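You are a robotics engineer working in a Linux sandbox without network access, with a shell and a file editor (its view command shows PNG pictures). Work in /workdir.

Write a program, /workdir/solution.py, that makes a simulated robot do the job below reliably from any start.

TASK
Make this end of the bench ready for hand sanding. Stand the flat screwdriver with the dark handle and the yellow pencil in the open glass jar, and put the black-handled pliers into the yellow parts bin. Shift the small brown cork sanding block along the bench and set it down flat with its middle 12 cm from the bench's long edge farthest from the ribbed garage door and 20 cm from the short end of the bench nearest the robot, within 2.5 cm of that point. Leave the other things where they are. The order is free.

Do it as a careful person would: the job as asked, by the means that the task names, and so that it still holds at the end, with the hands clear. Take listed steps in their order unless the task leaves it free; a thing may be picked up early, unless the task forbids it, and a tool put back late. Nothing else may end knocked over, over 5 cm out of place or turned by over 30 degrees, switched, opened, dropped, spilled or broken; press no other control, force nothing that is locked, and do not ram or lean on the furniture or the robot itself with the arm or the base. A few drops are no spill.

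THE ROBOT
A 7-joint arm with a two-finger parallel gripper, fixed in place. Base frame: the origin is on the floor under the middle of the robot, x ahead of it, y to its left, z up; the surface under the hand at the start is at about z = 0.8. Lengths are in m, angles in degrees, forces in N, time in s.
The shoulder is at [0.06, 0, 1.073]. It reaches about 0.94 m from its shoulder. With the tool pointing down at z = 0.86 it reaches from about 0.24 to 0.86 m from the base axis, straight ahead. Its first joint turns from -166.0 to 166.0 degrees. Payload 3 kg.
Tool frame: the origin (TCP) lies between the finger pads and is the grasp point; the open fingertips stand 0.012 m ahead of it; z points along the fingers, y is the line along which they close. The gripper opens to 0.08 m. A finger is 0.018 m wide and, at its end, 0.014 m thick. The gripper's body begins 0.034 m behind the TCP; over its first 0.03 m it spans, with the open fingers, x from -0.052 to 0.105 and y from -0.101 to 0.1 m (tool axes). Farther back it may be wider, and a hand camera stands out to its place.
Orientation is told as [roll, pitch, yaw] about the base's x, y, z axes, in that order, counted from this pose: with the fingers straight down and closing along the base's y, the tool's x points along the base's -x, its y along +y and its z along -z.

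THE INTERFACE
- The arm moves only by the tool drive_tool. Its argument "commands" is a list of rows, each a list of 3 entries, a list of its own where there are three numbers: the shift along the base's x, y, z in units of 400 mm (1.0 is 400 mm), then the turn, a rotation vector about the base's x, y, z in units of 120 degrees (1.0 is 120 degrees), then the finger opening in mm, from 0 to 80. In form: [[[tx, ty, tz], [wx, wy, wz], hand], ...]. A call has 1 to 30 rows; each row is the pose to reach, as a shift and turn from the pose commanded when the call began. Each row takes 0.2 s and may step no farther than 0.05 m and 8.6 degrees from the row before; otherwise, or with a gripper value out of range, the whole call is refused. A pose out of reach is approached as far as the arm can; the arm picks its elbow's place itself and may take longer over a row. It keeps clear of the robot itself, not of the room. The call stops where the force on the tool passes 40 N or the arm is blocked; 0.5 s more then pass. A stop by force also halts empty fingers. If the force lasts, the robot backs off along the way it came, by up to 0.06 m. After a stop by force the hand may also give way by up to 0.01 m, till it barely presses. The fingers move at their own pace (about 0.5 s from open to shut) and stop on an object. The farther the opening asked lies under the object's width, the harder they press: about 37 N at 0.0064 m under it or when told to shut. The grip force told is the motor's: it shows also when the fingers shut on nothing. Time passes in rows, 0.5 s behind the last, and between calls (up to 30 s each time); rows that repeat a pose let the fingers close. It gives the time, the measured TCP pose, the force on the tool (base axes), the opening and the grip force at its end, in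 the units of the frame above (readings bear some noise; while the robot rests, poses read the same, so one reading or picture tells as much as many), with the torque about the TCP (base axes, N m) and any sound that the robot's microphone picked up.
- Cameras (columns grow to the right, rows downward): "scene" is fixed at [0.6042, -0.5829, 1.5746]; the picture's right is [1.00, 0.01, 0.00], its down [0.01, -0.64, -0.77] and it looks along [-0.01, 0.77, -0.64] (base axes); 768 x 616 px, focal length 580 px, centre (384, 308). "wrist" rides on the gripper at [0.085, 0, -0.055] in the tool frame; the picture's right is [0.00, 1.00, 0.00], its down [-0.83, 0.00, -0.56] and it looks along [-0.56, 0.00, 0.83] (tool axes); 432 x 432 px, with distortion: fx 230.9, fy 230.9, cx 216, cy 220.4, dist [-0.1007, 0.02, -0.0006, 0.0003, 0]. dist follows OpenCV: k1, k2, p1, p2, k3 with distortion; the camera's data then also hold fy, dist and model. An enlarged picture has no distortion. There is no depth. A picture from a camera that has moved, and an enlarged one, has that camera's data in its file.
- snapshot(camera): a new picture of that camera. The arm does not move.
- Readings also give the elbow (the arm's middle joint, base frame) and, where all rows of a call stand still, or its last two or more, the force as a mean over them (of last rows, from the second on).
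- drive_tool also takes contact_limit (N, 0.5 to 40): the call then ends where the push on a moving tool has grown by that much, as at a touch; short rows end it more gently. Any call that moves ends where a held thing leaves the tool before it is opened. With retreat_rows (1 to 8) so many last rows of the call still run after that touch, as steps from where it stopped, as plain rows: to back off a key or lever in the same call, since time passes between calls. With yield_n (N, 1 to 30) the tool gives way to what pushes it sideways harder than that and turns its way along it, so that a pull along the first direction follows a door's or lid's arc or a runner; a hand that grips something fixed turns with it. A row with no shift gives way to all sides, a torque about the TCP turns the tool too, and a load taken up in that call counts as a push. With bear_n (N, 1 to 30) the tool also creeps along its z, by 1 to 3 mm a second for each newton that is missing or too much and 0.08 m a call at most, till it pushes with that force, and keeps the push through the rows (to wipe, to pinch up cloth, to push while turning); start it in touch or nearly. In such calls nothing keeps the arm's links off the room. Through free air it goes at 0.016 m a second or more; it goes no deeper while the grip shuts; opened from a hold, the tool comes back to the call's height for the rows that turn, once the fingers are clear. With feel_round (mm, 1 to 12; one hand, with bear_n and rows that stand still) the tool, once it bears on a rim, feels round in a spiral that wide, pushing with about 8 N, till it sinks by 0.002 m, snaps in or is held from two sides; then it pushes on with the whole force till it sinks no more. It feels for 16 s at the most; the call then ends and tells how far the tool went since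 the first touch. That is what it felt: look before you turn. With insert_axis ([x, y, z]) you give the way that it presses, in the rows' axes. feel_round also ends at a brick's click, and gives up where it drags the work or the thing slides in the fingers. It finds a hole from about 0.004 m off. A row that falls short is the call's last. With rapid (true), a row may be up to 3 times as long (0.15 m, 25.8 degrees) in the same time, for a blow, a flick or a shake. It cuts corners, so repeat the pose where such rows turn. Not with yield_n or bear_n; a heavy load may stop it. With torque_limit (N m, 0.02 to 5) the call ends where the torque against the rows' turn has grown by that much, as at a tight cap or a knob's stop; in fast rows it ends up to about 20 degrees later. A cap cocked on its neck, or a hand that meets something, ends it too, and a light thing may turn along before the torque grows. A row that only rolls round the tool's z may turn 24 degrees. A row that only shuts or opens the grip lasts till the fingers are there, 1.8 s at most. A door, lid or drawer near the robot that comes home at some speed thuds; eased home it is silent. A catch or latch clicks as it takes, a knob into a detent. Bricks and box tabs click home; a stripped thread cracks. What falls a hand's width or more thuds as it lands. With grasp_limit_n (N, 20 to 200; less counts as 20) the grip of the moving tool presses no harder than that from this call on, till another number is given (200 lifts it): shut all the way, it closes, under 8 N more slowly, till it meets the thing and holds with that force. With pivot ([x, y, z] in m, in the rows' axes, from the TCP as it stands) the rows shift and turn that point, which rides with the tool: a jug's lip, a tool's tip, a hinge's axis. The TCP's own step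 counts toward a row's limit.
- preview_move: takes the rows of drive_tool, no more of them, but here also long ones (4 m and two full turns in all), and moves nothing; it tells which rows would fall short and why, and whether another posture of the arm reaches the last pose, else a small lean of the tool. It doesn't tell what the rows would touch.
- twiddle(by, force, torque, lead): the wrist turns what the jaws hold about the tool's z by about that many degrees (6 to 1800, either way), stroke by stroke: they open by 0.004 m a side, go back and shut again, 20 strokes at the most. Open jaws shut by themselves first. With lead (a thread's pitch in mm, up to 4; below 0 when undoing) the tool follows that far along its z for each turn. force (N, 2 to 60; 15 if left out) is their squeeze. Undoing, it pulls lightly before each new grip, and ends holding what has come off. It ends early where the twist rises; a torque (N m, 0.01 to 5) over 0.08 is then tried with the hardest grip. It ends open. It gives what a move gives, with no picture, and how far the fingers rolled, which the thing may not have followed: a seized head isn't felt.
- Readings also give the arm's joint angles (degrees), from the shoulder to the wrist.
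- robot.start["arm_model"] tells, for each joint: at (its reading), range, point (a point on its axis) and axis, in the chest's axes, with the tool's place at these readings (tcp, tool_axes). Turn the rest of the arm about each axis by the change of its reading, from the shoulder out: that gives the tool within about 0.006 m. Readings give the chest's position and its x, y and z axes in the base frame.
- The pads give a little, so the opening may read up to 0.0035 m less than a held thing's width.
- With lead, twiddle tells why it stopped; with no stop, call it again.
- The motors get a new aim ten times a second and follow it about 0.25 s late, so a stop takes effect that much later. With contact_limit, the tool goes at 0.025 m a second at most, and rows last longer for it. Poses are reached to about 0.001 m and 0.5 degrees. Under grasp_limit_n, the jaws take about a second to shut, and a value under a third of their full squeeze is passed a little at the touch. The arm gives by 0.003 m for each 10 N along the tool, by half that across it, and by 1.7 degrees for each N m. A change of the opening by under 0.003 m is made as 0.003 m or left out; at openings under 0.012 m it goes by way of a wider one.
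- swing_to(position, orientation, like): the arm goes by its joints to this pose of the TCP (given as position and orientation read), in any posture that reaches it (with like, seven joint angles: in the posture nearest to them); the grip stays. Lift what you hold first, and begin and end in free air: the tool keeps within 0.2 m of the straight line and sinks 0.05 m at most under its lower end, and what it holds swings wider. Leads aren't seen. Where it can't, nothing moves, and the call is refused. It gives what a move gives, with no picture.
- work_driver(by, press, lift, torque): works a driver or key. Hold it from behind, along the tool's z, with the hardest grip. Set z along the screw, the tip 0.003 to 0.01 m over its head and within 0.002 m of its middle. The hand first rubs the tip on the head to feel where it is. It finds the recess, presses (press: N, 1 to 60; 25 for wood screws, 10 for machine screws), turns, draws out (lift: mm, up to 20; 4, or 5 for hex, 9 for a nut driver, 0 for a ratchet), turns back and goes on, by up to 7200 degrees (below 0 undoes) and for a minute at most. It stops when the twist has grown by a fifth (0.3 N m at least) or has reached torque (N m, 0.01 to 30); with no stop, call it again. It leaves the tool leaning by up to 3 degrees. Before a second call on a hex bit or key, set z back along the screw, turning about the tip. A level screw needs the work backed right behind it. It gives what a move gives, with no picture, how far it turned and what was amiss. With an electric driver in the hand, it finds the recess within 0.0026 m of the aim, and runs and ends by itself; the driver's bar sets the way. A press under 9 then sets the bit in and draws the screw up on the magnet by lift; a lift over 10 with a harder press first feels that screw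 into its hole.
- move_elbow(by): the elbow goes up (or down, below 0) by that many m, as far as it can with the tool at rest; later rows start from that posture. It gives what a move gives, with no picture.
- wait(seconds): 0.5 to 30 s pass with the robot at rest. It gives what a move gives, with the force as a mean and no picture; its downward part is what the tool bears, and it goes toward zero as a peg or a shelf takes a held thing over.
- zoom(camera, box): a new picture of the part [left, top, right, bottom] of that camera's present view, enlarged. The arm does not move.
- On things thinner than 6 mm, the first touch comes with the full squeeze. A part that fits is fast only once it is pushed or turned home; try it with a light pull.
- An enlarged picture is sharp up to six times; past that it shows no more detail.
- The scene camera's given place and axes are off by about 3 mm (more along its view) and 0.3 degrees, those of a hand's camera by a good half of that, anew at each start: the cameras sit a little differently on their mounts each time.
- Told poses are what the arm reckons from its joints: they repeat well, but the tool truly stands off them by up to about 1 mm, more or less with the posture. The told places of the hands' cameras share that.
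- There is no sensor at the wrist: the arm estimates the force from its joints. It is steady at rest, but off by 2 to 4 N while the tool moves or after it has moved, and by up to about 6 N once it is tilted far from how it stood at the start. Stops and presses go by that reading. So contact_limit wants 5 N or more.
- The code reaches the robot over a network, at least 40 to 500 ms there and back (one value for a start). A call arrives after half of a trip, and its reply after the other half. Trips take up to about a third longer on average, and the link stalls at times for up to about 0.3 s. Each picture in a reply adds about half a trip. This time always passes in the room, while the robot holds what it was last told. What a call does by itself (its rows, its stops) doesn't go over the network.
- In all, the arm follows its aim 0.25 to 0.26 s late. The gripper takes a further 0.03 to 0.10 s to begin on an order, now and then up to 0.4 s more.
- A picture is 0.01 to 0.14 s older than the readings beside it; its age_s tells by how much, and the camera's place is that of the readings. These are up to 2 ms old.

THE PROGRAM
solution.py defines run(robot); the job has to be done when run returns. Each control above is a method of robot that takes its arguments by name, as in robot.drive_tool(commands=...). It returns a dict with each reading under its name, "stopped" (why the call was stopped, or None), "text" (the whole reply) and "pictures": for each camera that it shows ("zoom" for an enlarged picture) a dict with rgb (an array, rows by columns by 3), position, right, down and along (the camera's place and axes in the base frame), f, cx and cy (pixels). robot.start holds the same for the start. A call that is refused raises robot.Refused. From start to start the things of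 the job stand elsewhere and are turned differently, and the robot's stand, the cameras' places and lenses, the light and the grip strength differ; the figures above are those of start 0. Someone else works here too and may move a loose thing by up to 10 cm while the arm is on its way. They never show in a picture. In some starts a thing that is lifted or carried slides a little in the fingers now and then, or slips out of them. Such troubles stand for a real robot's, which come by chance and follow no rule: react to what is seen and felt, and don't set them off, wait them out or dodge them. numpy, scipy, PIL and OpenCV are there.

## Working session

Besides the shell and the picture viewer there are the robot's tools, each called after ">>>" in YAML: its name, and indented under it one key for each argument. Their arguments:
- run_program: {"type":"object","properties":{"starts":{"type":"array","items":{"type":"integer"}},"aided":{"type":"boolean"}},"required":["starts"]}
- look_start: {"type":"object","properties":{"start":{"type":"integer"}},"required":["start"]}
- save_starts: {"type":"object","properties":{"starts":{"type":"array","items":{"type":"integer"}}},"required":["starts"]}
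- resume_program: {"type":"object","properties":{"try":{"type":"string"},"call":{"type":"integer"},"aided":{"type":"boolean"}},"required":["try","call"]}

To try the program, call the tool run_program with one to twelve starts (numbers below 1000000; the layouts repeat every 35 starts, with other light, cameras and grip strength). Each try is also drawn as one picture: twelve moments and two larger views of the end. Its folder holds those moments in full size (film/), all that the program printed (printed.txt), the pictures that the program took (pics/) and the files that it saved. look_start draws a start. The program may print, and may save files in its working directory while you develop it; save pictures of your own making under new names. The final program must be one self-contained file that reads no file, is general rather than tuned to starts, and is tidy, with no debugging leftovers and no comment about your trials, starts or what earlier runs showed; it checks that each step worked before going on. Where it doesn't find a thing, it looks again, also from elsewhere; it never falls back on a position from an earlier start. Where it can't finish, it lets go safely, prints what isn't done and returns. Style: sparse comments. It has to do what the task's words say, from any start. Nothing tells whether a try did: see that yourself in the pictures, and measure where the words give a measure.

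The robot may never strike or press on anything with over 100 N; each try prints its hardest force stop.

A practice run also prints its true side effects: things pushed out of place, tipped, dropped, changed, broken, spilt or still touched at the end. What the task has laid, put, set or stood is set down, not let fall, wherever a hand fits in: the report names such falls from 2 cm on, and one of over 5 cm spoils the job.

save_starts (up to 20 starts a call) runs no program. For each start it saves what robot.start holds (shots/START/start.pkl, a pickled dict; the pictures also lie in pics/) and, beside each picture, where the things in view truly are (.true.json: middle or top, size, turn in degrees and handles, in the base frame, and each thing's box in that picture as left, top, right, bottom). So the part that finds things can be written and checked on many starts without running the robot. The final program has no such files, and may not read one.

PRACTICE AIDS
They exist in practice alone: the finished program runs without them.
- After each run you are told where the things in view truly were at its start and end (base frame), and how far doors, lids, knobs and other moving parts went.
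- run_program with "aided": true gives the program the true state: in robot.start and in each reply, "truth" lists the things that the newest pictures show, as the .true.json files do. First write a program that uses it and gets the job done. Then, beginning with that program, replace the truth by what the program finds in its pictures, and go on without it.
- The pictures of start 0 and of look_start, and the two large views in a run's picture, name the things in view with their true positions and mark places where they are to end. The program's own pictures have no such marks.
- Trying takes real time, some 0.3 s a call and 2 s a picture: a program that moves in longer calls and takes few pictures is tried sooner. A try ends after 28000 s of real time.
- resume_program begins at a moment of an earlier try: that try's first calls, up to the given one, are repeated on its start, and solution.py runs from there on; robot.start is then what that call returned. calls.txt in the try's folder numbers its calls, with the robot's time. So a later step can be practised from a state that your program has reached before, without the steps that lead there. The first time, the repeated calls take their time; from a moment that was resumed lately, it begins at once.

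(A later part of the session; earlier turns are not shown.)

```bash
cd /workdir && cat src/g_things.py src/a_head.py
```

```text
# ---------------------------------------------------------------- finding things

class Tubes:
    """A part made of balls (x, y, z, radius) that are strung along axes."""

    def __init__(self, cue, balls, axes=(1.0, 0, 0), ends=(), weight=1.0):
        self.cue, self.weight, self.ends = cue, weight, ends
        self.points, self.radii = balls[:, :3], balls[:, 3:]
        self.axes = np.broadcast_to(axes, self.points.shape)
        self.halo = max(0.005, 0.5 * self.radii.mean())

    def edges(self, poses, eye, reach):
        """Points just inside and just outside the outline seen from the eye, by pose and side."""
        centres = apply(poses, self.points)[:, None]
        axes = (self.axes @ np.swapaxes(poses[:, :3, :3], 1, 2))[:, None]
        across = np.cross(axes, unit(centres - eye))
        end_on = np.linalg.norm(across, axis=-1, keepdims=True) < 0.35
        across = np.where(end_on, np.nan, unit(across)) * np.array([1, -1])[:, None, None]
        inside = [centres + np.maximum(self.radii - reach, 0) * across]
        outside = [centres + (self.radii + reach) * across]
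        for end in self.ends:
            way = (reach + 0.002) * np.array([np.sign(end), 0, 0])
            tips = np.tile(self.points[np.abs(self.points[:, 0] - end) < 0.0021], (2, 2, 1))
            inside.append(apply(poses[:, None], tips - way))
            outside.append(apply(poses[:, None], tips + way))
        return np.concatenate(inside, 2), np.concatenate(outside, 2)

    def distance(self, x, y):
        return np.min([np.hypot(x - p[0], y - p[1]) - r for p, r in zip(self.points, self.radii)], axis=0)


class Hull:
    """A convex part, given by its corners."""

    def __init__(self, cue, points, weight=1.0):
        self.cue, self.points, self.weight, self.halo = cue, points, weight, 0.014

    def edges(self, poses, eye, reach):
        eye = apply(np.linalg.inv(poses[0]), eye[None])[0]
        rays = self.points - eye
        ahead = unit(rays.mean(0))
        right = unit(np.cross(ahead, [0.3, 0.9, 0.1]))
        seen = rays @ np.array([right, np.cross(ahead, right)]).T / np.maximum(rays @ ahead, 1e-3)[:, None]
        outline = self.points[cv2.convexHull(seen.astype(np.float32), returnPoints=False)[:, 0]]
        inside, outside = [], []
        for a, b in zip(outline, np.roll(outline, 1, 0)):
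            count = int(np.linalg.norm(b - a) / 0.005) + 1
            line = a + (np.arange(count)[:, None] + 0.5) / count * (b - a)
            across = unit(np.cross(b - a, a - eye))
            across *= reach * np.sign(across @ (a - self.points.mean(0)))
            inside.append(line - across)
            outside.append(line + across)
        return apply(poses, np.vstack(inside))[:, None], apply(poses, np.vstack(outside))[:, None]

    def distance(self, x, y):
        planes = spatial.ConvexHull(self.points[:, :2]).equations
        return np.max([a * x + b * y + c for a, b, c in planes], axis=0)


def corners(*levels):
    return np.array([(x, y, z) for z, x0, x1, y0, y1 in levels for x in (x0, x1) for y in (y0, y1)])


def section(tool, low, high):
    return np.insert(tool.balls[(tool.balls[:, 0] >= low) & (tool.balls[:, 0] <= high)], 2, 0, axis=1)


def pliers_parts(spread):
    head = corners((0, 0.032, 0.072, -0.0125, 0.0125), (0.004, 0.032, 0.086, -0.006, 0.006))
    return [Tubes("dark", gaping(section(PLIERS, -1, 0.012), spread), ends=(-0.0865,)),
            Hull("steel", gaping(head, spread), 0.5)]


PARTS = {
    "bin": [Hull("plastic", corners((0, -0.111, 0.111, -0.068, 0.068), (BIN_HEIGHT, -0.116, 0.116, -0.075, 0.075)))],
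    "sander": [Hull("rust", corners((0.02, -0.058, 0.118, -0.055, 0.055), (0.046, -0.05, 0.116, -0.055, 0.055))),
               Hull("grey", corners((0.133, -0.014, 0.114, -0.03, 0.03), (0.164, -0.013, 0.11, -0.031, 0.031))),
               Hull("grey", corners((0.134, -0.105, -0.03, -0.015, 0.015), (0.161, -0.079, -0.02, -0.015, 0.015)),
                    weight=0.5)],
    "jar": [Tubes("gold", np.c_[0.0435 * circle(48) + 0.1417 * UP, np.full(48, 0.0015)], np.cross(UP, circle(48))),
            Hull("glass", np.vstack([0.047 * circle(24) + z * UP for z in (0.004, 0.13)]))],
    "block": [Hull("cork", corners(*[(z, -0.0545, 0.0545, -0.0315, 0.0315) for z in (0, 0.027)]))],
    "screwdriver": [Tubes("dark", section(SCREWDRIVER, -1, 0), ends=(-0.1075,)),
                    Tubes("dark", section(SCREWDRIVER, 0.01, 0.1))],
    "pliers": pliers_parts(0),
    "pencil": [Tubes("pencil", section(PENCIL, -0.059, 0.058), ends=(-0.0575, 0.057))],
}
HIDING = {"bin": [1.04 * PARTS["bin"][0].points], "block": [1.06 * PARTS["block"][0].points],
          "sander": [corners((0, *box[:4]), (box[4], *box[:4])) for box in SANDER_BOXES[:4]]}
SYMMETRIC = ("pencil", "block", "bin")
CONVINCING = {"bin": 0.35, "sander": 0.18, "jar": 0.17, "block": 0.3,
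              "screwdriver": 0.29, "pliers": 0.29, "pencil": 0.5}
SEEN_INSIDE = {"pencil": 0.45, "screwdriver": 0.22, "pliers": 0.012}


class Finder:
    """Looks for one thing in some views, in which the tall things that may hide it are blanked out."""

    def __init__(self, name, views, others):
        self.name, self.views, self.parts = name, views, PARTS[name]
        self.weights = np.array([part.weight for part in self.parts])
        solids = [apply(pose, solid) for other, pose in others.items() if other != name
                  for solid in HIDING.get(other, ())]
        cues = {part.cue for part in self.parts} | ({"rust", "steel"} if name == "pencil" else set())
        self.layers = [{cue: view.cue(cue, solids) for cue in cues} for view in views]

    def contrasts(self, poses, reach, spread=0):
        """By part and pose: how well the outline shows, and how much of it is in sight."""
        parts = pliers_parts(spread) if spread else self.parts
        totals, amounts = np.zeros((2, len(parts), len(poses)))
        for view, layer in zip(self.views, self.layers):
            sharp = view.sharpness(poses[0, :3, 3])
            for k, part in enumerate(parts):
                inside, outside = (view.sample(layer[part.cue], points)
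                                   for points in part.edges(poses, view.pose[:3, 3], reach + 0.0006 / sharp))
                steps = np.clip(inside - outside, -0.5, 1)
                step = 0.7 * steps.min(1) + 0.3 * steps.max(1)
                totals[k] += sharp * np.nansum(step, 1) / step.shape[1]
                amounts[k] += sharp * np.isfinite(step).mean(1)
        return totals / (amounts + 0.15), amounts

    def score(self, poses, size, spread=0):
        return self.weights @ self.contrasts(poses, 0.0008 * size, spread)[0] / self.weights.sum()

    def likeness(self, pose):
        means = self.contrasts(pose[None], 0.002, self.spread(pose))[0][:, 0]
        likeness = np.average(means, weights=self.weights) / 2 + means.min() / 2
        if self.name in TOOLS:  # unlike the edge of something long, a tool does not go on past its ends
            likeness -= 0.6 * self.contrasts(pose @ shift([-0.125, 0.125]), 0.002)[0][0].max(initial=0.15) - 0.09
        return likeness

    def spread(self, pose):
        """The angle by which the thing lies open."""
        if self.name != "pliers":
            return 0
        return max(SPREADS, key=lambda spread: self.score(pose[None], 2, spread)[0] - 0.02 * (spread > 0))

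    def best_part(self, pose):
        return self.contrasts(pose[None], 0.002)[0].max()

    def in_sight(self, pose):
        return self.contrasts(pose[None], 0.002)[1].min()

    def is_absent(self, pose):
        return self.in_sight(pose) > 0.5 and self.best_part(pose) < 0.06

    def fit(self, pose):
        """The best pose on the bench near a guess, and its likeness."""
        rounds = {"bin": (20, 10), "sander": (20, 10), "block": (9,)}.get(self.name, ()) + (4, 2, 1, 0.5)
        pose = polish(self.score, pose, slide, (0.001, 0.001, 0.01 * (self.name != "jar")), rounds)
        if self.name == "pencil":
            pose = max((pose, pose @ turn("z", np.pi)), key=self.eraser)
        if self.name == "pliers" and 0.1 < self.likeness(pose) < 0.55:
            pose = max([pose] + [self.fit_open(pose, spread) for spread in SPREADS[1:]], key=self.likeness)
        return pose, self.likeness(pose)

    def fit_open(self, pose, spread):
        """The best pose of pliers that lie open by an angle, from one that fits their head and one handle."""
        score = functools.partial(self.score, spread=spread)
        guesses = pose @ shift(PLIERS_HINGE) @ turn("z", span(-0.6, 0.6, 0.03)) @ shift(-PLIERS_HINGE)
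        return polish(score, guesses[np.argmax(score(guesses, 3))], slide, (0.001, 0.001, 0.01), (3, 1))

    def eraser(self, pose):
        rubber, ferrule = (apply(pose, shift(span(*xs, 0.001))[:, :3, 3])
                           for xs in ((-0.073, -0.067), (-0.066, -0.059)))
        return sum(np.nansum(view.sample(layer["rust"], rubber)) + np.nansum(view.sample(layer["steel"], ferrule))
                   for view, layer in zip(self.views, self.layers))

    def top_view(self, part, grid):
        height = (resting(self.name)[2, 3] + part.points[:, 2].mean()) * UP
        total, amount = np.zeros((2,) + grid.points.shape[:2], np.float32)
        for view, layer in zip(self.views, self.layers):
            value = view.sample(masked_blur(layer[part.cue], 1), grid.points + height)
            if part.cue == "dark":
                value = np.clip(value - masked_blur(value, 0.03 / grid.cell), 0, 0.4)
            weight = np.isfinite(value) * view.sharpness(grid.points)
            total += np.nan_to_num(value) * weight
            amount += weight
        return (total / (amount + 0.05)) ** (4 if self.name == "bin" else 1)

    def candidates(self, grid, count):
        """The poses on a grid in the bench frame at which the top view is most like the thing."""
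        half = int(0.14 / grid.cell)
        x, y = np.meshgrid(*[np.arange(-half, half + 1) * grid.cell] * 2)
        matches = []
        for part in self.parts:
            image, distance = self.top_view(part, grid), part.distance(x, y)
            inside, halo = distance < 0.0005, (distance > 0.002) & (distance < 0.002 + part.halo)
            for side in (halo & (y > 0), halo & (y < 0)) if part.cue == "dark" else (halo,):
                matches.append((image, (inside / inside.sum() - side / side.sum()).astype(np.float32)))
        on_bench = (grid.xs > 0.012) & (np.abs(grid.ys[:, None]) < BENCH_WIDTH / 2 - 0.012)
        around = np.ones((2 * int(0.015 / grid.cell) + 1,) * 2, np.uint8)
        peaks = []
        for angle in np.arange(0, 1 if self.name == "jar" else 180 if self.name in SYMMETRIC else 360, 4.0):
            spin = cv2.getRotationMatrix2D((half, half), -angle, 1)
            each = [cv2.filter2D(image, -1, cv2.warpAffine(kernel, spin, kernel.shape), borderType=cv2.BORDER_CONSTANT)
                    for image, kernel in matches]
            score = np.where(on_bench, np.mean(each, 0) + np.min(each, 0), np.float32(-9))
            r, c = np.nonzero(on_bench & (score == cv2.dilate(score, around)))
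            peaks += sorted(zip(score[r, c], grid.xs[c], grid.ys[r], [angle] * len(r)))[-count:]
        peaks = np.array(sorted(peaks, reverse=True)).reshape(-1, 4)
        for _ in range(count):
            if len(peaks):
                _, x, y, angle = peaks[0]
                yield grid.pose @ shift(x, y) @ turn("z", np.radians(angle)) @ resting(self.name)
                near = np.abs(peaks[:, 1:3] - (x, y)).max(1) < 0.03
                peaks = peaks[~near | (np.abs((peaks[:, 3] - angle + 180) % 360 - 180) > 40)]

    def search(self, bench, middle=(0.4, 0.0), reach=0.5, count=4):
        """The best pose in a square of the bench, and its likeness."""
        xs, ys = np.add.outer(middle, (-reach, reach))
        grid = Grid(bench, xs, ys, 0.002 if self.name in TOOLS or self.name == "jar" else 0.004)
        best = (None, -np.inf)
        for k, guess in enumerate(self.candidates(grid, 3 * count)):
            if k >= count and best[1] > 1.4 * CONVINCING[self.name]:
                break
            best = max(best, self.fit(guess), key=lambda found: found[1])
        return best

    def track(self, bench, known):
        """The best pose near a known one, or farther off if someone has moved the thing."""
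        pose, likeness = self.fit(known)
        if likeness < 1.7 * CONVINCING[self.name]:
            far, far_likeness = self.search(bench, (np.linalg.inv(bench) @ known)[:2, 3], 0.22, 2)
            if far_likeness > likeness + 0.08 and apart(far, known)[0] < 0.16:
                pose, likeness = far, far_likeness
        if self.name == "jar":
            pose = flat(*pose[:2, 3], heading(known))
        elif self.name in ("block", "bin") and pose[:3, 0] @ known[:3, 0] < 0:
            pose = pose @ turn("z", np.pi)
        return pose, likeness

    def in_hand(self, tool, hold, twist):
        """The hold that the pictures show: a thing may slide between the pads, a tool may turn, pliers may skew too."""
        pads, known = tool @ shift(z=PAD_Z), tool @ np.linalg.inv(hold)
        turns, swings = self.name in TOOLS, self.name == "pliers"

        def moves(pose, offsets):
            along = shift(*(offsets[:, :1] * pose[:3, 0] + offsets[:, 1:2] * pose[:3, 2]).T)
            skew = shift(*pads_of(hold)) @ turn("z", offsets[:, 3]) @ shift(*-pads_of(hold))
            return pads @ turn("y", offsets[:, 2]) @ np.linalg.inv(pads) @ along @ pose @ skew

        def score(poses, size):
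            slid = np.linalg.norm((np.linalg.inv(poses) @ pads)[:, :3, 3] - pads_of(hold), axis=1)
            turned = (poses[:, :3, 0] - known[:3, 0]) @ tool[:3, :3] * [not swings, 1, not swings]
            seen = np.max([self.score(poses @ turn("x", roll), size) for roll in {0, -twist, twist}], 0)
            return seen - 5 * slid - 0.6 * np.linalg.norm(turned, axis=1)

        slides = span(-0.016, 0.016, 0.004)
        angles, skews = np.radians(span(-100, 100, 2) if turns else [0]), np.radians([0, -5, 5] if swings else [0])
        guesses = moves(known, np.hstack([combos([0, -0.01, 0.01], [0], angles, skews),
                                          combos(slides, slides, [0], [0])]).T)
        fits = np.array([polish(score, guess, moves, (0.001, 0.0007, 0.008 * turns, 0.008 * swings), (3, 1.5, 0.7))
                         for guess in (known, guesses[np.argmax(score(guesses, 4))])])
        before, after = score(known[None], 2)[0], score(fits, 2)
        best = fits[np.argmax(after)]
        sights = self.contrasts(np.array([known, best]), 0.002)[1][0]  # the palm may hide all but the handle
        sight = sights[1] if swings and apart(known, best)[1] > 0.6 else sights.min()
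        if after.max() > max(0.12 if twist else 0.2, before + 0.08, before / 0.8) and sight > 0.3:
            return np.linalg.inv(best) @ tool
        return hold

    def in_jar(self, jar):
        """The likeliest pose of the tool leaning in the jar, and how plainly the views show it."""
        bearing, lean, foot, side = combos(np.radians(np.arange(0, 360, 8)), np.radians([10, 17, 23, 30]),
                                           (-0.04, -0.025), (-0.02, 0, 0.02))
        poses = (jar @ turn("z", bearing) @ shift(foot, side, JAR_FLOOR) @ turn("y", np.pi / 2 + lean)
                 @ shift(-TOOLS[self.name].reach))

        def moves(pose, offsets):
            return (pose @ shift(0, offsets[:, 0], offsets[:, 1]) @ turn("y", offsets[:, 2]) @ turn("z", offsets[:, 3]))

        def plainness(pose):
            handle = self.contrasts(pose[None], 0.002)[0][0, 0]  # seen end on, it hides the shaft
            return max(self.likeness(pose) * (self.in_sight(pose) > 0.5), handle - 0.25)

        fits = [polish(self.score, pose, moves, (0.001, 0.001, 0.015, 0.015), (4, 2, 1))
                for pose in poses[np.argsort(self.score(poses, 5))[-3:]]]
        return max(((pose, plainness(pose)) for pose in fits), key=lambda found: found[1])

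    def dark_share(self, pose):
        """The share of the bin's inside that something dark covers; what shows through its low end is left out."""
        rim = Grid(pose @ shift(z=BIN_HEIGHT), (-0.1, 0.1), (-0.06, 0.06), 0.002).points
        shares = [0.0]
        for view, layer in zip(self.views, self.layers):
            rays = rim - view.pose[:3, 3]
            lower = apply(np.linalg.inv(pose), rim + rays * (BIN_LIP - BIN_HEIGHT) / rays[..., 2:])
            plastic = np.where(np.abs(lower[..., 0]) < 0.095, view.sample(layer["plastic"], rim), np.nan)
            if view.distortion is not None and (plastic > 0.7).mean() > 0.15:
                light = view.sample(view.light, rim)
                dark = (plastic < 0.3) & (light < np.median(light[plastic > 0.7]) - 0.3)
                shares.append(dark.sum() / np.isfinite(plastic).sum())
        return max(shares)
"""Tidy the end of the bench: pencil and screwdriver into the jar, pliers into the bin, cork block to its place."""
import contextlib
import functools

import cv2
import numpy as np
from scipy import ndimage, optimize, spatial
from scipy.spatial.transform import Rotation

UP = np.array([0.0, 0.0, 1.0])
TOOL_DOWN = np.diag([-1.0, 1.0, -1.0])

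BENCH_Z = 0.8
BENCH_WIDTH = 0.84
GOAL_FROM_END, GOAL_FROM_EDGE = 0.20, 0.12
JAR_HEIGHT, JAR_FLOOR, JAR_MOUTH, JAR_RADIUS = 0.158, 0.007, 0.041, 0.048
BIN_LENGTH, BIN_WIDTH, BIN_HEIGHT, BIN_LIP, BIN_FLOOR = 0.235, 0.15, 0.125, 0.07, 0.003
BLOCK_LENGTH, BLOCK_WIDTH, BLOCK_HEIGHT = 0.11, 0.062, 0.03


class Trouble(Exception):
    """A step did not work out; the job may try it again."""


class Slip(Trouble):
    """A thing has left the fingers."""


class Stuck(Trouble):
    """The fingers cannot get hold of a thing where it lies."""


# ---------------------------------------------------------------- geometry

def turn(axis, angle):
    """Rigid transforms for turns about the x, y or z axis."""
    angle = np.asarray(angle, float)
    i, j = {"x": (1, 2), "y": (2, 0), "z": (0, 1)}[axis]
    out = np.tile(np.eye(4), angle.shape + (1, 1))
    out[..., i, i] = out[..., j, j] = np.cos(angle)
    out[..., j, i], out[..., i, j] = np.sin(angle), -np.sin(angle)
    return out


def shift(x=0.0, y=0.0, z=0.0):
    offset = np.stack(np.broadcast_arrays(x, y, z), -1)
    out = np.tile(np.eye(4), offset.shape[:-1] + (1, 1))
    out[..., :3, 3] = offset
    return out


def frame(rotation, position):
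    out = np.eye(4)
    out[:3, :3], out[:3, 3] = rotation, position
    return out


def flat(x, y, heading=0.0):
    """Frame on the bench top."""
    return shift(x, y, BENCH_Z) @ turn("z", heading)


def heading(pose):
    return np.arctan2(pose[..., 1, 0], pose[..., 0, 0])


def apply(pose, points):
    return np.asarray(points) @ np.swapaxes(pose[..., :3, :3], -1, -2) + pose[..., None, :3, 3]


def unit(v):
    return v / np.maximum(np.linalg.norm(v, axis=-1, keepdims=True), 1e-9)


def rotvec(a, b):
    """Rotation vector, in base axes, that turns pose a into pose b."""
    return Rotation.from_matrix(b[..., :3, :3] @ np.swapaxes(a[..., :3, :3], -1, -2)).as_rotvec()


def apart(a, b):
    return np.linalg.norm(b[..., :3, 3] - a[..., :3, 3], axis=-1), np.linalg.norm(rotvec(a, b), axis=-1)


def blend(a, b, t):
    return frame(Rotation.from_rotvec(t * rotvec(a, b)).as_matrix() @ a[:3, :3], (1 - t) * a[:3, 3] + t * b[:3, 3])


def combos(*values):
    return [v.ravel() for v in np.meshgrid(*values, indexing="ij")]


def span(low, high, step):
    return np.linspace(low, high, int(np.ceil(abs(high - low) / step - 1e-6)) + 1)


def circle(count):
    angle = np.arange(count) * 2 * np.pi / count
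    return np.c_[np.cos(angle), np.sin(angle), np.zeros(count)]
```

```bash
cd /workdir && cat src/d_plan.py
```

```text
# ---------------------------------------------------------------- planning

TOOLS = {tool.name: tool for tool in (PENCIL, SCREWDRIVER, PLIERS)}
CONTAINERS = {"pencil": "jar", "screwdriver": "jar", "pliers": "bin"}
HELD_WIDTHS = {"pencil": (0.003, 0.011), "screwdriver": (0.018, 0.036), "pliers": (0.018, 0.062),
               "block": (0.054, 0.074)}
OPEN_TO_TAKE = {"pencil": 0.026, "screwdriver": 0.05, "pliers": 0.076, "block": 0.08}
OPEN_TO_LEAVE = {"pencil": 0.014, "screwdriver": 0.046, "pliers": 0.066, "block": 0.08}
TRAVEL_HEIGHT, LOW_LIFT = 0.18, 0.015
SAFE_FROM_EDGE = 0.13
PIVOT, RELEASE_TIP = np.radians([7, 4.6])


def body_points(name, grow=0.0):
    if name in TOOLS:
        return TOOLS[name].points(grow)
    x, y = BLOCK_LENGTH / 2 + grow, BLOCK_WIDTH / 2 + grow
    return tapered_box([(0, -x, x, -y, y), (BLOCK_HEIGHT, -x, x, -y, y)], 0.01)


def resting(name):
    return TOOLS[name].resting if name in TOOLS else np.eye(4)


def half_length(name):
    return TOOLS[name].reach if name in TOOLS else BLOCK_LENGTH / 2


def loaded_hand(name, hold):
    return np.vstack([hand_points(OPEN_TO_LEAVE[name]), apply(np.linalg.inv(hold), body_points(name))])


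def holds(name, stations, tilts, skews=(0,), offsets=(0,)):
    """Tool poses in the frame of a lying thing, for pads at the stations and fingers leaning by the tilts."""
    station, tilt, skew, offset, flip = combos(stations, np.radians(tilts), np.radians(skews), offsets, (0, np.pi))
    corner = 0.0085 * np.cos(tilt) + 0.009 * np.abs(np.sin(tilt))
    middle = {"pencil": 0, "screwdriver": 0.012, "pliers": 0, "block": 0.015}[name]
    pads = shift(station, offset, np.maximum(middle, corner + 0.001))
    poses = pads @ turn("z", skew) @ turn("y", -tilt) @ turn("z", flip) @ frame(TOOL_DOWN, PAD_Z * UP)
    return np.linalg.inv(resting(name)) @ poses


# Holds by one end reach down into a container; holds near the middle carry a thing from place to place.
END_HOLDS = {
    "pencil": np.vstack([holds("pencil", [-0.059], [0, 20, 32, 45]), holds("pencil", [0.048], [-32, -45])]),
    "screwdriver": holds("screwdriver", [-0.075], [-15, 0, 15, 30, 42]),
    "pliers": holds("pliers", [-0.06], [0, 15, 30, 42]),
}
FIRM_HOLDS = dict(END_HOLDS, pliers=holds("pliers", [-0.046], [0, 15, 30, 42]))
LEVEL_HOLDS = {
    "pencil": holds("pencil", [0, -0.03, 0.03, -0.055, 0.05], [0, -20, 20, -40, 40], [0, -20, 20]),
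    "screwdriver": holds("screwdriver", [-0.045, -0.08, -0.012], [0, -20, 20, -40, 40], [0, -15, 15]),
    "pliers": np.vstack([holds("pliers", [-0.015, 0.011, -0.04, -0.07], [0, -20, 20, -40, 40], [0, -10, 10]),
                         holds("pliers", [0.05], [0, -20, 20, -40, 40], [0, -15, 15], [0, -0.017, 0.017])]),
    "block": holds("block", [0, -0.022, 0.022, -0.042, 0.042], [0, -15, 15, -30, 30, -43, 43], [0, -9, 9, -16, 16]),
}
# The x, y and z of spots on top of a thing by which it can be dragged, the best first.
TOP_SPOTS = {
    "pencil": ([0, -0.025, 0.025, -0.05, 0.05], [0], [0.0037]),
    "screwdriver": ([-0.045, -0.065, -0.085], [0], [0.0157]),
    "pliers": ([PLIERS_HINGE, 0.06], [0, -0.007, 0.007], [0.0055]),
    "block": ([0, -0.03, 0.03], [0, -0.015, 0.015], [BLOCK_HEIGHT]),
}


def pads_of(hold):
    return hold[:3, 3] + PAD_Z * hold[:3, 2]


def tilt_of(hold):
    return np.arctan2(hold[0, 2], -hold[2, 2])


def swung(hold, angle):
    """The hold after the thing has turned between the pads; a positive angle lowers its working end."""
    return shift(*pads_of(hold)) @ turn("y", -angle) @ shift(*-pads_of(hold)) @ hold


def aligned(hold):
    """The hold after a tool has lined itself up between the closing pads."""
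    x, y, z = pads_of(hold)
    return shift(x, 0, z) @ turn("z", np.arctan(hold[0, 1] / hold[1, 1])) @ shift(-x, -y, -z) @ hold


def easing(places, hold, tip, steeper, pivot):
    """Tool poses that set a thing's tip down and then lower the rest of it round the tip, to places @ hold.

    On the way the thing's slope lessens by steeper, and it turns between the pads by pivot."""
    lead = np.sign(tip) * PIVOT
    share = np.linspace(1, 0, 7).reshape((-1,) + (1,) * (places.ndim - 2))
    poses = places @ shift(tip) @ turn("y", share * (steeper + lead)) @ shift(-tip)
    return shift(z=0.008 * share ** 4) @ poses @ swung(hold, share * (pivot + lead))


def jar_places(name, hold):
    """Poses of a tool standing on the jar's floor, and how far its middle would sink from each."""
    bearing, lean, foot = combos(np.radians(np.arange(0, 360, 12)), np.radians([-21, -16, -8, 0, 6, 12, 17, 21]),
                                 span(-0.024, 0.024, 0.006))
    end = -np.sign(hold[0, 3])
    poses = (turn("z", bearing) @ shift(foot, 0, JAR_FLOOR + 0.001) @ turn("y", np.pi / 2 - lean)
             @ turn("z", (end < 0) * np.pi) @ shift(-end * TOOLS[name].reach))
    return poses, 0.075 * (np.cos(lean) - np.cos(0.55)) + 0.05 * np.abs(foot)


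def bin_places():
    """Poses of the pliers with the nose on the bin's floor, their slopes, and how far their middle would sink."""
    bearing, slope, x, y, roll = combos(np.radians(np.arange(0, 360, 15)),
                                        np.radians([27, 30, 33, 37, 42, 48, 55, 62, 70]),
                                        span(-0.08, 0.08, 0.02), span(-0.04, 0.04, 0.02),
                                        np.radians([-32, -16, 0, 16, 32]))
    noses = shift(x, y, BIN_FLOOR + 0.003) @ turn("z", bearing)
    poses = noses @ turn("y", slope) @ turn("x", roll) @ shift(-PLIERS.reach)
    handles = np.abs(apply(noses, [(-0.16, 0, 0)])[:, 0, :2]) + 0.02
    leaning = np.clip((handles - [BIN_LENGTH / 2, BIN_WIDTH / 2]).max(1), 0, 0.08)
    return poses, slope, poses[:, 2, 3] + 0.05 * np.hypot(*poses[:, :2, 3].T) + 0.015 * np.abs(roll) + 0.3 * leaning


def cheapest(cost, extra):
    """The least of cost + extra(indices), and its index; extra is worked out only while it can matter."""
    best, order = (np.inf, None), np.argsort(cost)
    for batch in np.split(order, np.arange(200, len(order), 200))[:15]:
        if not len(batch) or cost[batch[0]] >= best[0] - 0.2:
            break
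        total = cost[batch] + extra(batch)
        best = least(best, (total.min(), batch[np.argmin(total)]))
    return best


def least(*plans):
    return min(plans, key=lambda plan: plan[0])


class Planner:
    """Chooses holds and tool poses. Costs are in centimetres of fall, or what is judged as bad as that."""

    def __init__(self, kinematics):
        self.kinematics = kinematics
        self.bench = None
        self.things = {}
        self.standing = {}
        self.spread = 0.0
        self.clutter = Terrain()
        self.failures = []
        self.margin = 0.011
        self.end_holds = END_HOLDS

    def terrain(self, without=None, close=None):
        """Everything but one thing, with a margin; a narrow one round the thing that is being worked on."""
        terrain = Terrain()
        for name, pose in self.things.items():
            side, top = (0.004, 0.004) if name == close else (self.margin, 0.7 * self.margin)
            if name == without:
                continue
            if name in TOOLS:
                terrain.add_balls(pose, gaping(TOOLS[name].balls, self.spread * (name == "pliers")),
                                  0.4 * side, 0.4 * top)
            elif name == "block":
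                terrain.add_boxes(pose, BLOCK_BOXES, 0.4 * side, 0.4 * top)
            elif name == "jar":
                terrain.add_ring(pose, 0, JAR_RADIUS, JAR_FLOOR)
                terrain.add_ring(pose, JAR_MOUTH - side, JAR_RADIUS + self.margin, JAR_HEIGHT + top)
            else:
                terrain.add_boxes(pose, BIN_BOXES if name == "bin" else SANDER_BOXES, side, top)
        if "screwdriver" in self.standing and without != "screwdriver":
            terrain.add_balls(self.things["jar"] @ self.standing["screwdriver"], SCREWDRIVER.balls, self.margin, 0.01)
        return terrain

    def canopy(self):
        """The level above which the hand may travel."""
        canopy = Terrain(TRAVEL_HEIGHT)
        if "sander" in self.things:
            canopy.add_boxes(self.things["sander"], SANDER_BOXES, 0.04, 0.03)
        if "screwdriver" in self.standing:
            canopy.add_ring(self.things["jar"], 0, 0.13, 2 * SCREWDRIVER.reach + 0.025)
        return canopy

    def mark_clutter(self, grid, bare):
        """Treat whatever is neither bare bench nor a known thing as a low obstacle."""
        known = self.terrain()
        near = ndimage.binary_dilation(known.heights[known.cells(grid.points)] > BENCH_Z + 0.001, iterations=14)
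        blobs = ndimage.binary_dilation(ndimage.binary_opening(~bare & ~near, iterations=4), iterations=12) & ~near
        self.clutter = Terrain()
        self.clutter.heights[self.clutter.cells(grid.points[blobs])] = BENCH_Z + 0.035
        self.clutter.heights = ndimage.maximum_filter(self.clutter.heights, 3)

    def from_edge(self, points):
        local = apply(np.linalg.inv(self.bench), points)
        return np.minimum(local[..., 0], BENCH_WIDTH / 2 - np.abs(local[..., 1]))

    def edge_risk(self, points):
        """Cost of lifting a thing from where it could bounce off the bench if it fell."""
        return 200 * np.maximum(0, SAFE_FROM_EDGE - self.from_edge(points)) ** 2

    def fits(self, terrain, poses, points):
        """Which of the tool poses are within reach and clear of everything."""
        free = (self.kinematics.stretch(poses) < FULL_STRETCH) & (poses[:, 2, 2] < -0.1)
        for some in (points[::9], points):
            free[free] = terrain.gap(poses[free], some) > 0
        return free

    def posture(self, terrain, poses, points):
        """Cost of the arm's posture at the poses, and on the way up from them to travel height."""
        q, cost = self.kinematics.solve(poses)
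        cost[terrain.clearance(self.kinematics.links(q)) < 0.012] = np.inf
        from_column = np.linalg.norm(apply(poses, HAND_BODY[::5])[..., :2] - self.kinematics.shoulder[:2], axis=-1)
        cost += np.where(from_column.min(1) < 0.14, np.inf, 20 * np.maximum(0, 0.2 - from_column.min(1)))
        good = np.isfinite(cost)
        if good.any():
            lift = np.maximum(0, -self.canopy().gap(poses[good], points))
            top = self.kinematics.raised(poses[good], lift)
            drawn = np.linalg.norm((top - poses[good])[:, :2, 3], axis=1)
            way = self.kinematics.raised(poses[good][drawn > 0], span(0.15, 1, 0.15)[:, None] * lift[drawn > 0])
            drawn[drawn > 0] += np.where(terrain.gap(way, points).reshape(len(way), -1).min(0) < 0, np.inf, 0)
            cost[good] = np.maximum(cost[good], self.kinematics.solve(top, q[good])[1]) + 10 * drawn
        for failure in self.failures:
            distance, angle = apart(failure, poses)
            cost += 2.5 * ((distance < 0.03) & (angle < 0.25))
        return cost

    def forearm_risk(self, terrain, poses):
        links = self.kinematics.links(self.kinematics.solve(poses)[0])
        return 50 * np.clip(0.045 - terrain.clearance(links), 0, 0.08)

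    def reaching(self, name, poses, terrain):
        """Cost of bringing the open hand down to each of the poses."""
        cost = np.full(len(poses), np.inf)
        points = hand_points(OPEN_TO_TAKE[name])
        free = self.fits(terrain, poses, points)
        if free.any():
            cluttered = self.clutter.gap(poses[free], HAND_BODY) < 0
            cost[free] = self.posture(terrain, poses[free], points) + 1.5 * cluttered
        return cost

    def taking(self, name, options):
        return self.reaching(name, self.things[name] @ options, self.terrain(close=name))

    def inward(self, name, place, tool):
        """The tool pose, just off the bench, to which a thing near an edge had best be drawn before it is lifted."""
        offsets = np.vstack([distance * circle(24) for distance in span(0.02, 0.16, 0.02)])
        points = np.array([place[:3, 3], tool[:3, 3]])
        cost = self.edge_risk(points + offsets[:, None]).sum(1) + np.linalg.norm(offsets, axis=1)
        useful = cost < self.edge_risk(points).sum() - 0.05
        offsets, cost = offsets[useful], cost[useful]
        terrain, hand, body = self.terrain(), hand_points(OPEN_TO_TAKE[name]), body_points(name, 0.004)
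        for share in span(0.125, 1, 0.125):
            moves = shift(*(share * offsets).T)
            poses, places = shift(z=LOW_LIFT) @ moves @ tool, shift(z=0.008) @ moves @ place
            cost += 0.02 * (self.clutter.gap(places, body) < 0)
            free = self.fits(terrain, poses, hand) & (terrain.gap(places, body) > 0)
            offsets, cost, poses = offsets[free], cost[free], poses[free]
        if not len(poses):
            return None
        posture = self.posture(terrain, np.vstack([poses, [tool]]), hand)
        cost += 0.3 * np.maximum(0, posture[:-1] - min(posture[-1], 3))
        return poses[np.argmin(cost)] if np.isfinite(cost.min()) else None

    def dragging(self, name):
        """A hold that bears on a thing with the shut fingertips, and the pull that draws it out into the open."""
        place, hand, terrain = self.things[name], hand_points(0), self.terrain(name)
        x, y, z, spin, tilt = combos(*TOP_SPOTS[name], np.radians(np.arange(0, 360, 20)), np.radians(span(-40, 40, 10)))
        options = (shift(x, y, z) @ turn("z", spin) @ turn("y", tilt) @ frame(TOOL_DOWN, 0)
                   @ shift(0.009 * np.sign(tilt), 0, -0.012))
        usable = self.fits(terrain, place @ options, hand)
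        hold_cost = np.where(usable, np.abs(tilt) + 20 * np.hypot(x - x[0], 3 * y), np.inf)
        hold_cost[usable] += self.posture(terrain, place @ options[usable], hand)

        pulls = np.vstack([distance * circle(16) for distance in (0.05, 0.08, 0.11)])
        moves = shift(*np.multiply.outer(pulls.T, span(0, 1, 0.25)))
        scrapes = (terrain.headroom(apply(moves @ place, body_points(name))) < -0.004).sum(-1)
        ends = apply(place, [(x[0], 0, z[0])]) + pulls
        crowding = terrain.headroom(ends[:, None] + np.vstack([r * circle(32) for r in span(0.03, 0.13, 0.02)])) < 0
        pull_cost = 30 * crowding.mean(1) + 2 * self.edge_risk(ends) + 5 * np.linalg.norm(pulls, axis=1)
        p, k = combos(np.flatnonzero(scrapes.max(1) <= scrapes[:, 0]), np.flatnonzero(np.isfinite(hold_cost)))

        def on_the_way(some):
            poses = moves[p[some]] @ place @ options[k[some], None]
            free = self.fits(terrain, poses.reshape(-1, 4, 4), hand).reshape(len(some), -1).all(1)
            return np.where(free, self.posture(terrain, poses[:, -1], hand), np.inf)

        total, at = cheapest(pull_cost[p] + hold_cost[k], on_the_way)
        if np.isinf(total):
            raise Trouble(f"found no way to draw the {name} into the open")
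        return options[k[at]], pulls[p[at]]

    def into_jar(self, name, hold):
        """Cost and way of standing a tool in the jar: tip through the middle of the mouth, then as deep as can be."""
        terrain = self.terrain(name, "jar")
        poses, settle = jar_places(name, hold)
        poses, cost = self.things["jar"] @ poses, 100 * settle
        if name == "screwdriver" and "pencil" in self.standing:
            pencil = apply(self.things["jar"] @ self.standing["pencil"], body_points("pencil"))
            handle = apply(poses, [(-0.02, 0, 0)])[:, 0]
            cost += 60 * np.maximum(0, 0.035 - np.linalg.norm((handle - pencil[pencil[:, 2].argmax()])[:, :2], axis=1))
        tools = shift(z=-0.004) @ poses @ hold
        gap = np.maximum(0, -terrain.gap(tools, hand_points(OPEN_TO_LEAVE[name])))
        tools = shift(z=gap) @ tools
        tips = tools @ np.linalg.inv(hold) @ shift(-np.sign(hold[0, 3]) * TOOLS[name].reach)
        entries = shift(*(self.things["jar"] @ shift(z=JAR_HEIGHT - 0.01) - tips)[:, :3, 3].T) @ tools
        ways = np.array([entries, shift(z=0.03) @ tools, tools])
        fits = (gap < 0.045) & (self.kinematics.stretch(ways).max(0) < FULL_STRETCH) & (tools[:, 2, 2] < -0.1)
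        fits[fits] = terrain.gap(shift(z=0.012) @ poses[fits], body_points(name, 0.003)) > 0
        cost, k = cheapest(np.where(fits, cost + 150 * gap, np.inf), lambda some: np.maximum(
            self.posture(terrain, entries[some], loaded_hand(name, hold)),
            self.posture(terrain, tools[some], hand_points(OPEN_TO_LEAVE[name]))))
        return cost, None if k is None else ways[:, k]

    def into_bin(self, hold, hang, may_sag):
        """Cost and last stretch of the way that lays the pliers in the bin; they sag at slopes under hang."""
        terrain, hand = self.terrain("pliers", "bin"), hand_points(OPEN_TO_LEAVE["pliers"])
        body = body_points("pliers", 0.003)[::3]
        places, slopes, settle = bin_places()
        places = self.things["bin"] @ places
        steeper = np.maximum(PIVOT, hang - slopes)
        best = (np.inf, None)
        sags, pivots = ([0, 20, 40] if may_sag else [0], [7, 22, 37, 55]) if hang else ([0], [7])
        for sag, pivot in zip(*np.radians(combos(sags, pivots))):
            first, last = swung(hold, sag), swung(hold, sag - pivot)
            cost = 100 * settle + sag + 0.3 * pivot
            k = np.flatnonzero((cost < best[0]) & ((sag == 0) | (steeper > PIVOT)))
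            k = k[self.fits(terrain, places[k] @ last, hand)]
            k = k[terrain.gap(shift(z=0.012) @ places[k], body) > 0]
            ways = easing(places[k], last, PLIERS.reach, steeper[k], pivot)
            fits = terrain.gap(shift(z=0.004) @ ways[0] @ np.linalg.inv(first), body) > 0
            for poses in ways[:-1:2]:
                fits[fits] = self.fits(terrain, poses[fits], hand)
            tipped = places[k] @ swung(last, -RELEASE_TIP)
            total, at = cheapest(np.where(fits, cost[k], np.inf), lambda some: np.maximum(
                self.posture(terrain, ways[0, some], loaded_hand("pliers", first)),
                self.posture(terrain, ways[-1, some], hand)) + self.forearm_risk(terrain, tipped[some]))
            if total < best[0]:
                best = (total, ways[:, at])
        return best

    def putting(self, name, hold, hang=0.0, may_sag=False):
        return self.into_bin(hold, hang, may_sag) if name == "pliers" else self.into_jar(name, hold)

    def free_places(self, name, around):
        """Poses on the bench, round the given points, at which the thing could lie, and the cost of each."""
        x, y, angle = combos(span(-0.12, 0.12, 0.04), span(-0.12, 0.12, 0.04), np.radians(np.arange(0, 360, 20)))
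        poses = np.vstack([flat(point[0] + x, point[1] + y, angle) for point in around])
        near, far = (body_points(name, grow)[::3] * [1, 1, 0] + 0.0015 * UP for grow in (0.012, 0.035))
        terrain = self.terrain(name)
        poses = poses[(self.from_edge(apply(poses, near)).min(1) > 0.025) & (terrain.gap(poses, near) > 0)]
        cost = 4 * (self.clutter.gap(poses, near) < 0) + (terrain.gap(poses, far) < 0) + self.edge_risk(poses[:, :3, 3])
        return poses @ resting(name), cost + 3 * np.linalg.norm(poses[:, :3, 3] - around[0], axis=1)

    def carrying(self, name, places, place_cost):
        """Moving a thing level to one of the places: cost, hold and place."""
        options, terrain = LEVEL_HOLDS[name], self.terrain(name)
        skew, tilt, station, offset = np.abs(options[:, (0, 0, 0, 1), (1, 2, 3, 3)]).T
        take_cost = self.taking(name, options) + 6 * skew + 0.5 * tilt + 15 * station + 80 * offset
        if name == "pliers":  # a grip on the handles shuts them, one on the head does not
            take_cost += 20 * self.spread * (options[:, 0, 3] > 0.03)
        best = (np.inf, None, None)
        for k in np.argsort(take_cost):
            if not len(places) or take_cost[k] + np.min(place_cost) >= best[0] - 0.05:
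                break
            hold = aligned(options[k]) if name in TOOLS else options[k]
            total = take_cost[k] + place_cost + self.reaching(name, places @ hold, terrain)
            best = least(best, (total.min(), options[k], places[np.argmin(total)]))
        return best

    def laying(self, name, level, sag, places, cost):
        """The last stretch of the way that lays a thing, sagged or not, on the bench; it ends a little too low."""
        terrain, hand = self.terrain(), hand_points(OPEN_TO_TAKE[name])
        if abs(sag) > PIVOT:
            ways = easing(places, level, np.sign(sag) * half_length(name), sag, sag)
            cost = cost + 3 * self.edge_risk(ways[0, :, :3, 3])
        else:
            ways = shift(z=[[0.02], [0]]) @ places @ level
        fits = terrain.gap(shift(z=0.005) @ places, body_points(name)) > 0
        for poses in ways:
            fits[fits] = self.fits(terrain, shift(z=0.003) @ poses[fits], hand)
        total, k = cheapest(np.where(fits, cost, np.inf), lambda some: np.maximum(
            self.posture(terrain, ways[0, some], hand), self.posture(terrain, ways[-1, some], hand)))
        if k is None or np.isinf(total):
            raise Trouble(f"found no room to set the {name} down")
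        return np.vstack([ways[:, k], shift(z=[-0.008]) @ ways[-1, k]])

    def for_tool(self, name, spare, may_move):
        """The hold to take a tool by, and the places to lay it first if it cannot go straight in."""
        options = self.end_holds[name]
        put = np.array([self.putting(name, hold)[0] for hold in options])
        direct = put + self.taking(name, options)
        plan = (direct.min(), options[np.argmin(direct)], None)
        if may_move and direct.min() > put.min() + 3:
            places, cost = self.free_places(name, [spare, self.things[name][:3, 3]])
            terrain = self.terrain(name)
            cost += np.min([put[k] + self.reaching(name, places @ options[k], terrain) for k in np.argsort(put)[:4]], 0)
            few = np.argsort(cost)[:200]
            total, hold, _ = self.carrying(name, places[few], cost[few] + 1.5)
            plan = least(plan, (total, hold, (places[few], cost[few])))
        if np.isinf(plan[0]):
            raise Stuck(f"found no way to bring the {name} into the {CONTAINERS[name]}")
        return plan[1:]

    def for_block(self, goal):
        """The hold to take the block by, and its poses at the goal; it had best lie along the bench."""
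        angle = np.radians(np.arange(0, 360, 15))
        places = flat(*goal[:2], heading(self.bench) + angle)
        free = self.terrain("block").gap(shift(z=0.001) @ places, body_points("block")) > 0
        places, cost = places[free], 0.3 * np.abs(np.sin(angle[free]))
        total, hold, _ = self.carrying("block", places, cost)
        if np.isinf(total):
            raise Stuck("found no way to bring the block to its place")
        return hold, (places, cost)

    def viewpoint(self, spot, roll):
        """A tool pose from which the wrist camera looks down on a spot."""
        lean, spin, distance = combos(np.radians(span(-20, 50, 10)), roll + np.radians(span(-40, 40, 20)), (0.42, 0.48))
        poses = (shift(*spot) @ turn("z", self.kinematics.bearing(spot)) @ turn("y", -lean) @ turn("z", spin)
                 @ shift(z=distance) @ turn("y", np.radians(15)) @ frame(TOOL_DOWN, 0) @ shift(*-CAMERA[:3, 3]))
        cost = self.kinematics.solve(poses)[1] + 3 * lean ** 2 + 0.5 * (spin - roll) ** 2
        cost += 20 * np.maximum(0, 0.3 - np.linalg.norm(poses[:, :2, 3] - self.kinematics.shoulder[:2], axis=1))
        cost[apply(poses, HAND_BODY)[..., 2].min(1) < BENCH_Z + 0.26] = np.inf
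        return poses[np.argmin(cost)] if np.isfinite(cost.min()) else None

    def route(self, start, joints, goal, points):
        """Poses up from the start and across, at travel height, to above the goal."""
        canopy = self.canopy()

        def lifted(poses, seeds):
            for _ in range(2):
                poses = self.kinematics.raised(poses, np.maximum(0, -canopy.gap(poses, points)))
            q, cost = self.kinematics.solve(poses, seeds)
            low_links = np.maximum(0, -0.015 - canopy.clearance(self.kinematics.links(q)))
            return self.kinematics.raised(poses, low_links), q, cost

        ends, q, _ = lifted(np.array([start, goal]), np.vstack([joints, self.kinematics.solve(goal[None])[0]]))
        t = np.linspace(0, 1, int(np.abs(q[1] - q[0]).max() / 0.12 + apart(*ends)[0] / 0.08) + 2)[:, None]
        seeds = q[0] + t * (q[1] - q[0])
        by_joints = self.kinematics.forward(seeds)[0]
        by_joints[[0, -1]] = ends
        straight = by_joints.copy()
        straight[:, :3, 3] = ends[0, :3, 3] + t * (ends[1, :3, 3] - ends[0, :3, 3])
        offset = straight[:, :2, 3] - self.kinematics.shoulder[:2]
        radius = np.linalg.norm(offset, axis=1, keepdims=True)
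        straight[:, :2, 3] += unit(offset) * np.maximum(0, min(radius[0, 0], radius[-1, 0], 0.38) - radius)
        path, _, cost = lifted(straight, seeds)
        if np.isinf(cost[1:-1]).any():
            path = lifted(by_joints, seeds)[0]
        heights = path[:, 2, 3]
        path[1:-1] = self.kinematics.raised(path, ndimage.maximum_filter1d(heights, 3) - heights)[1:-1]
        return path, q[1]
```

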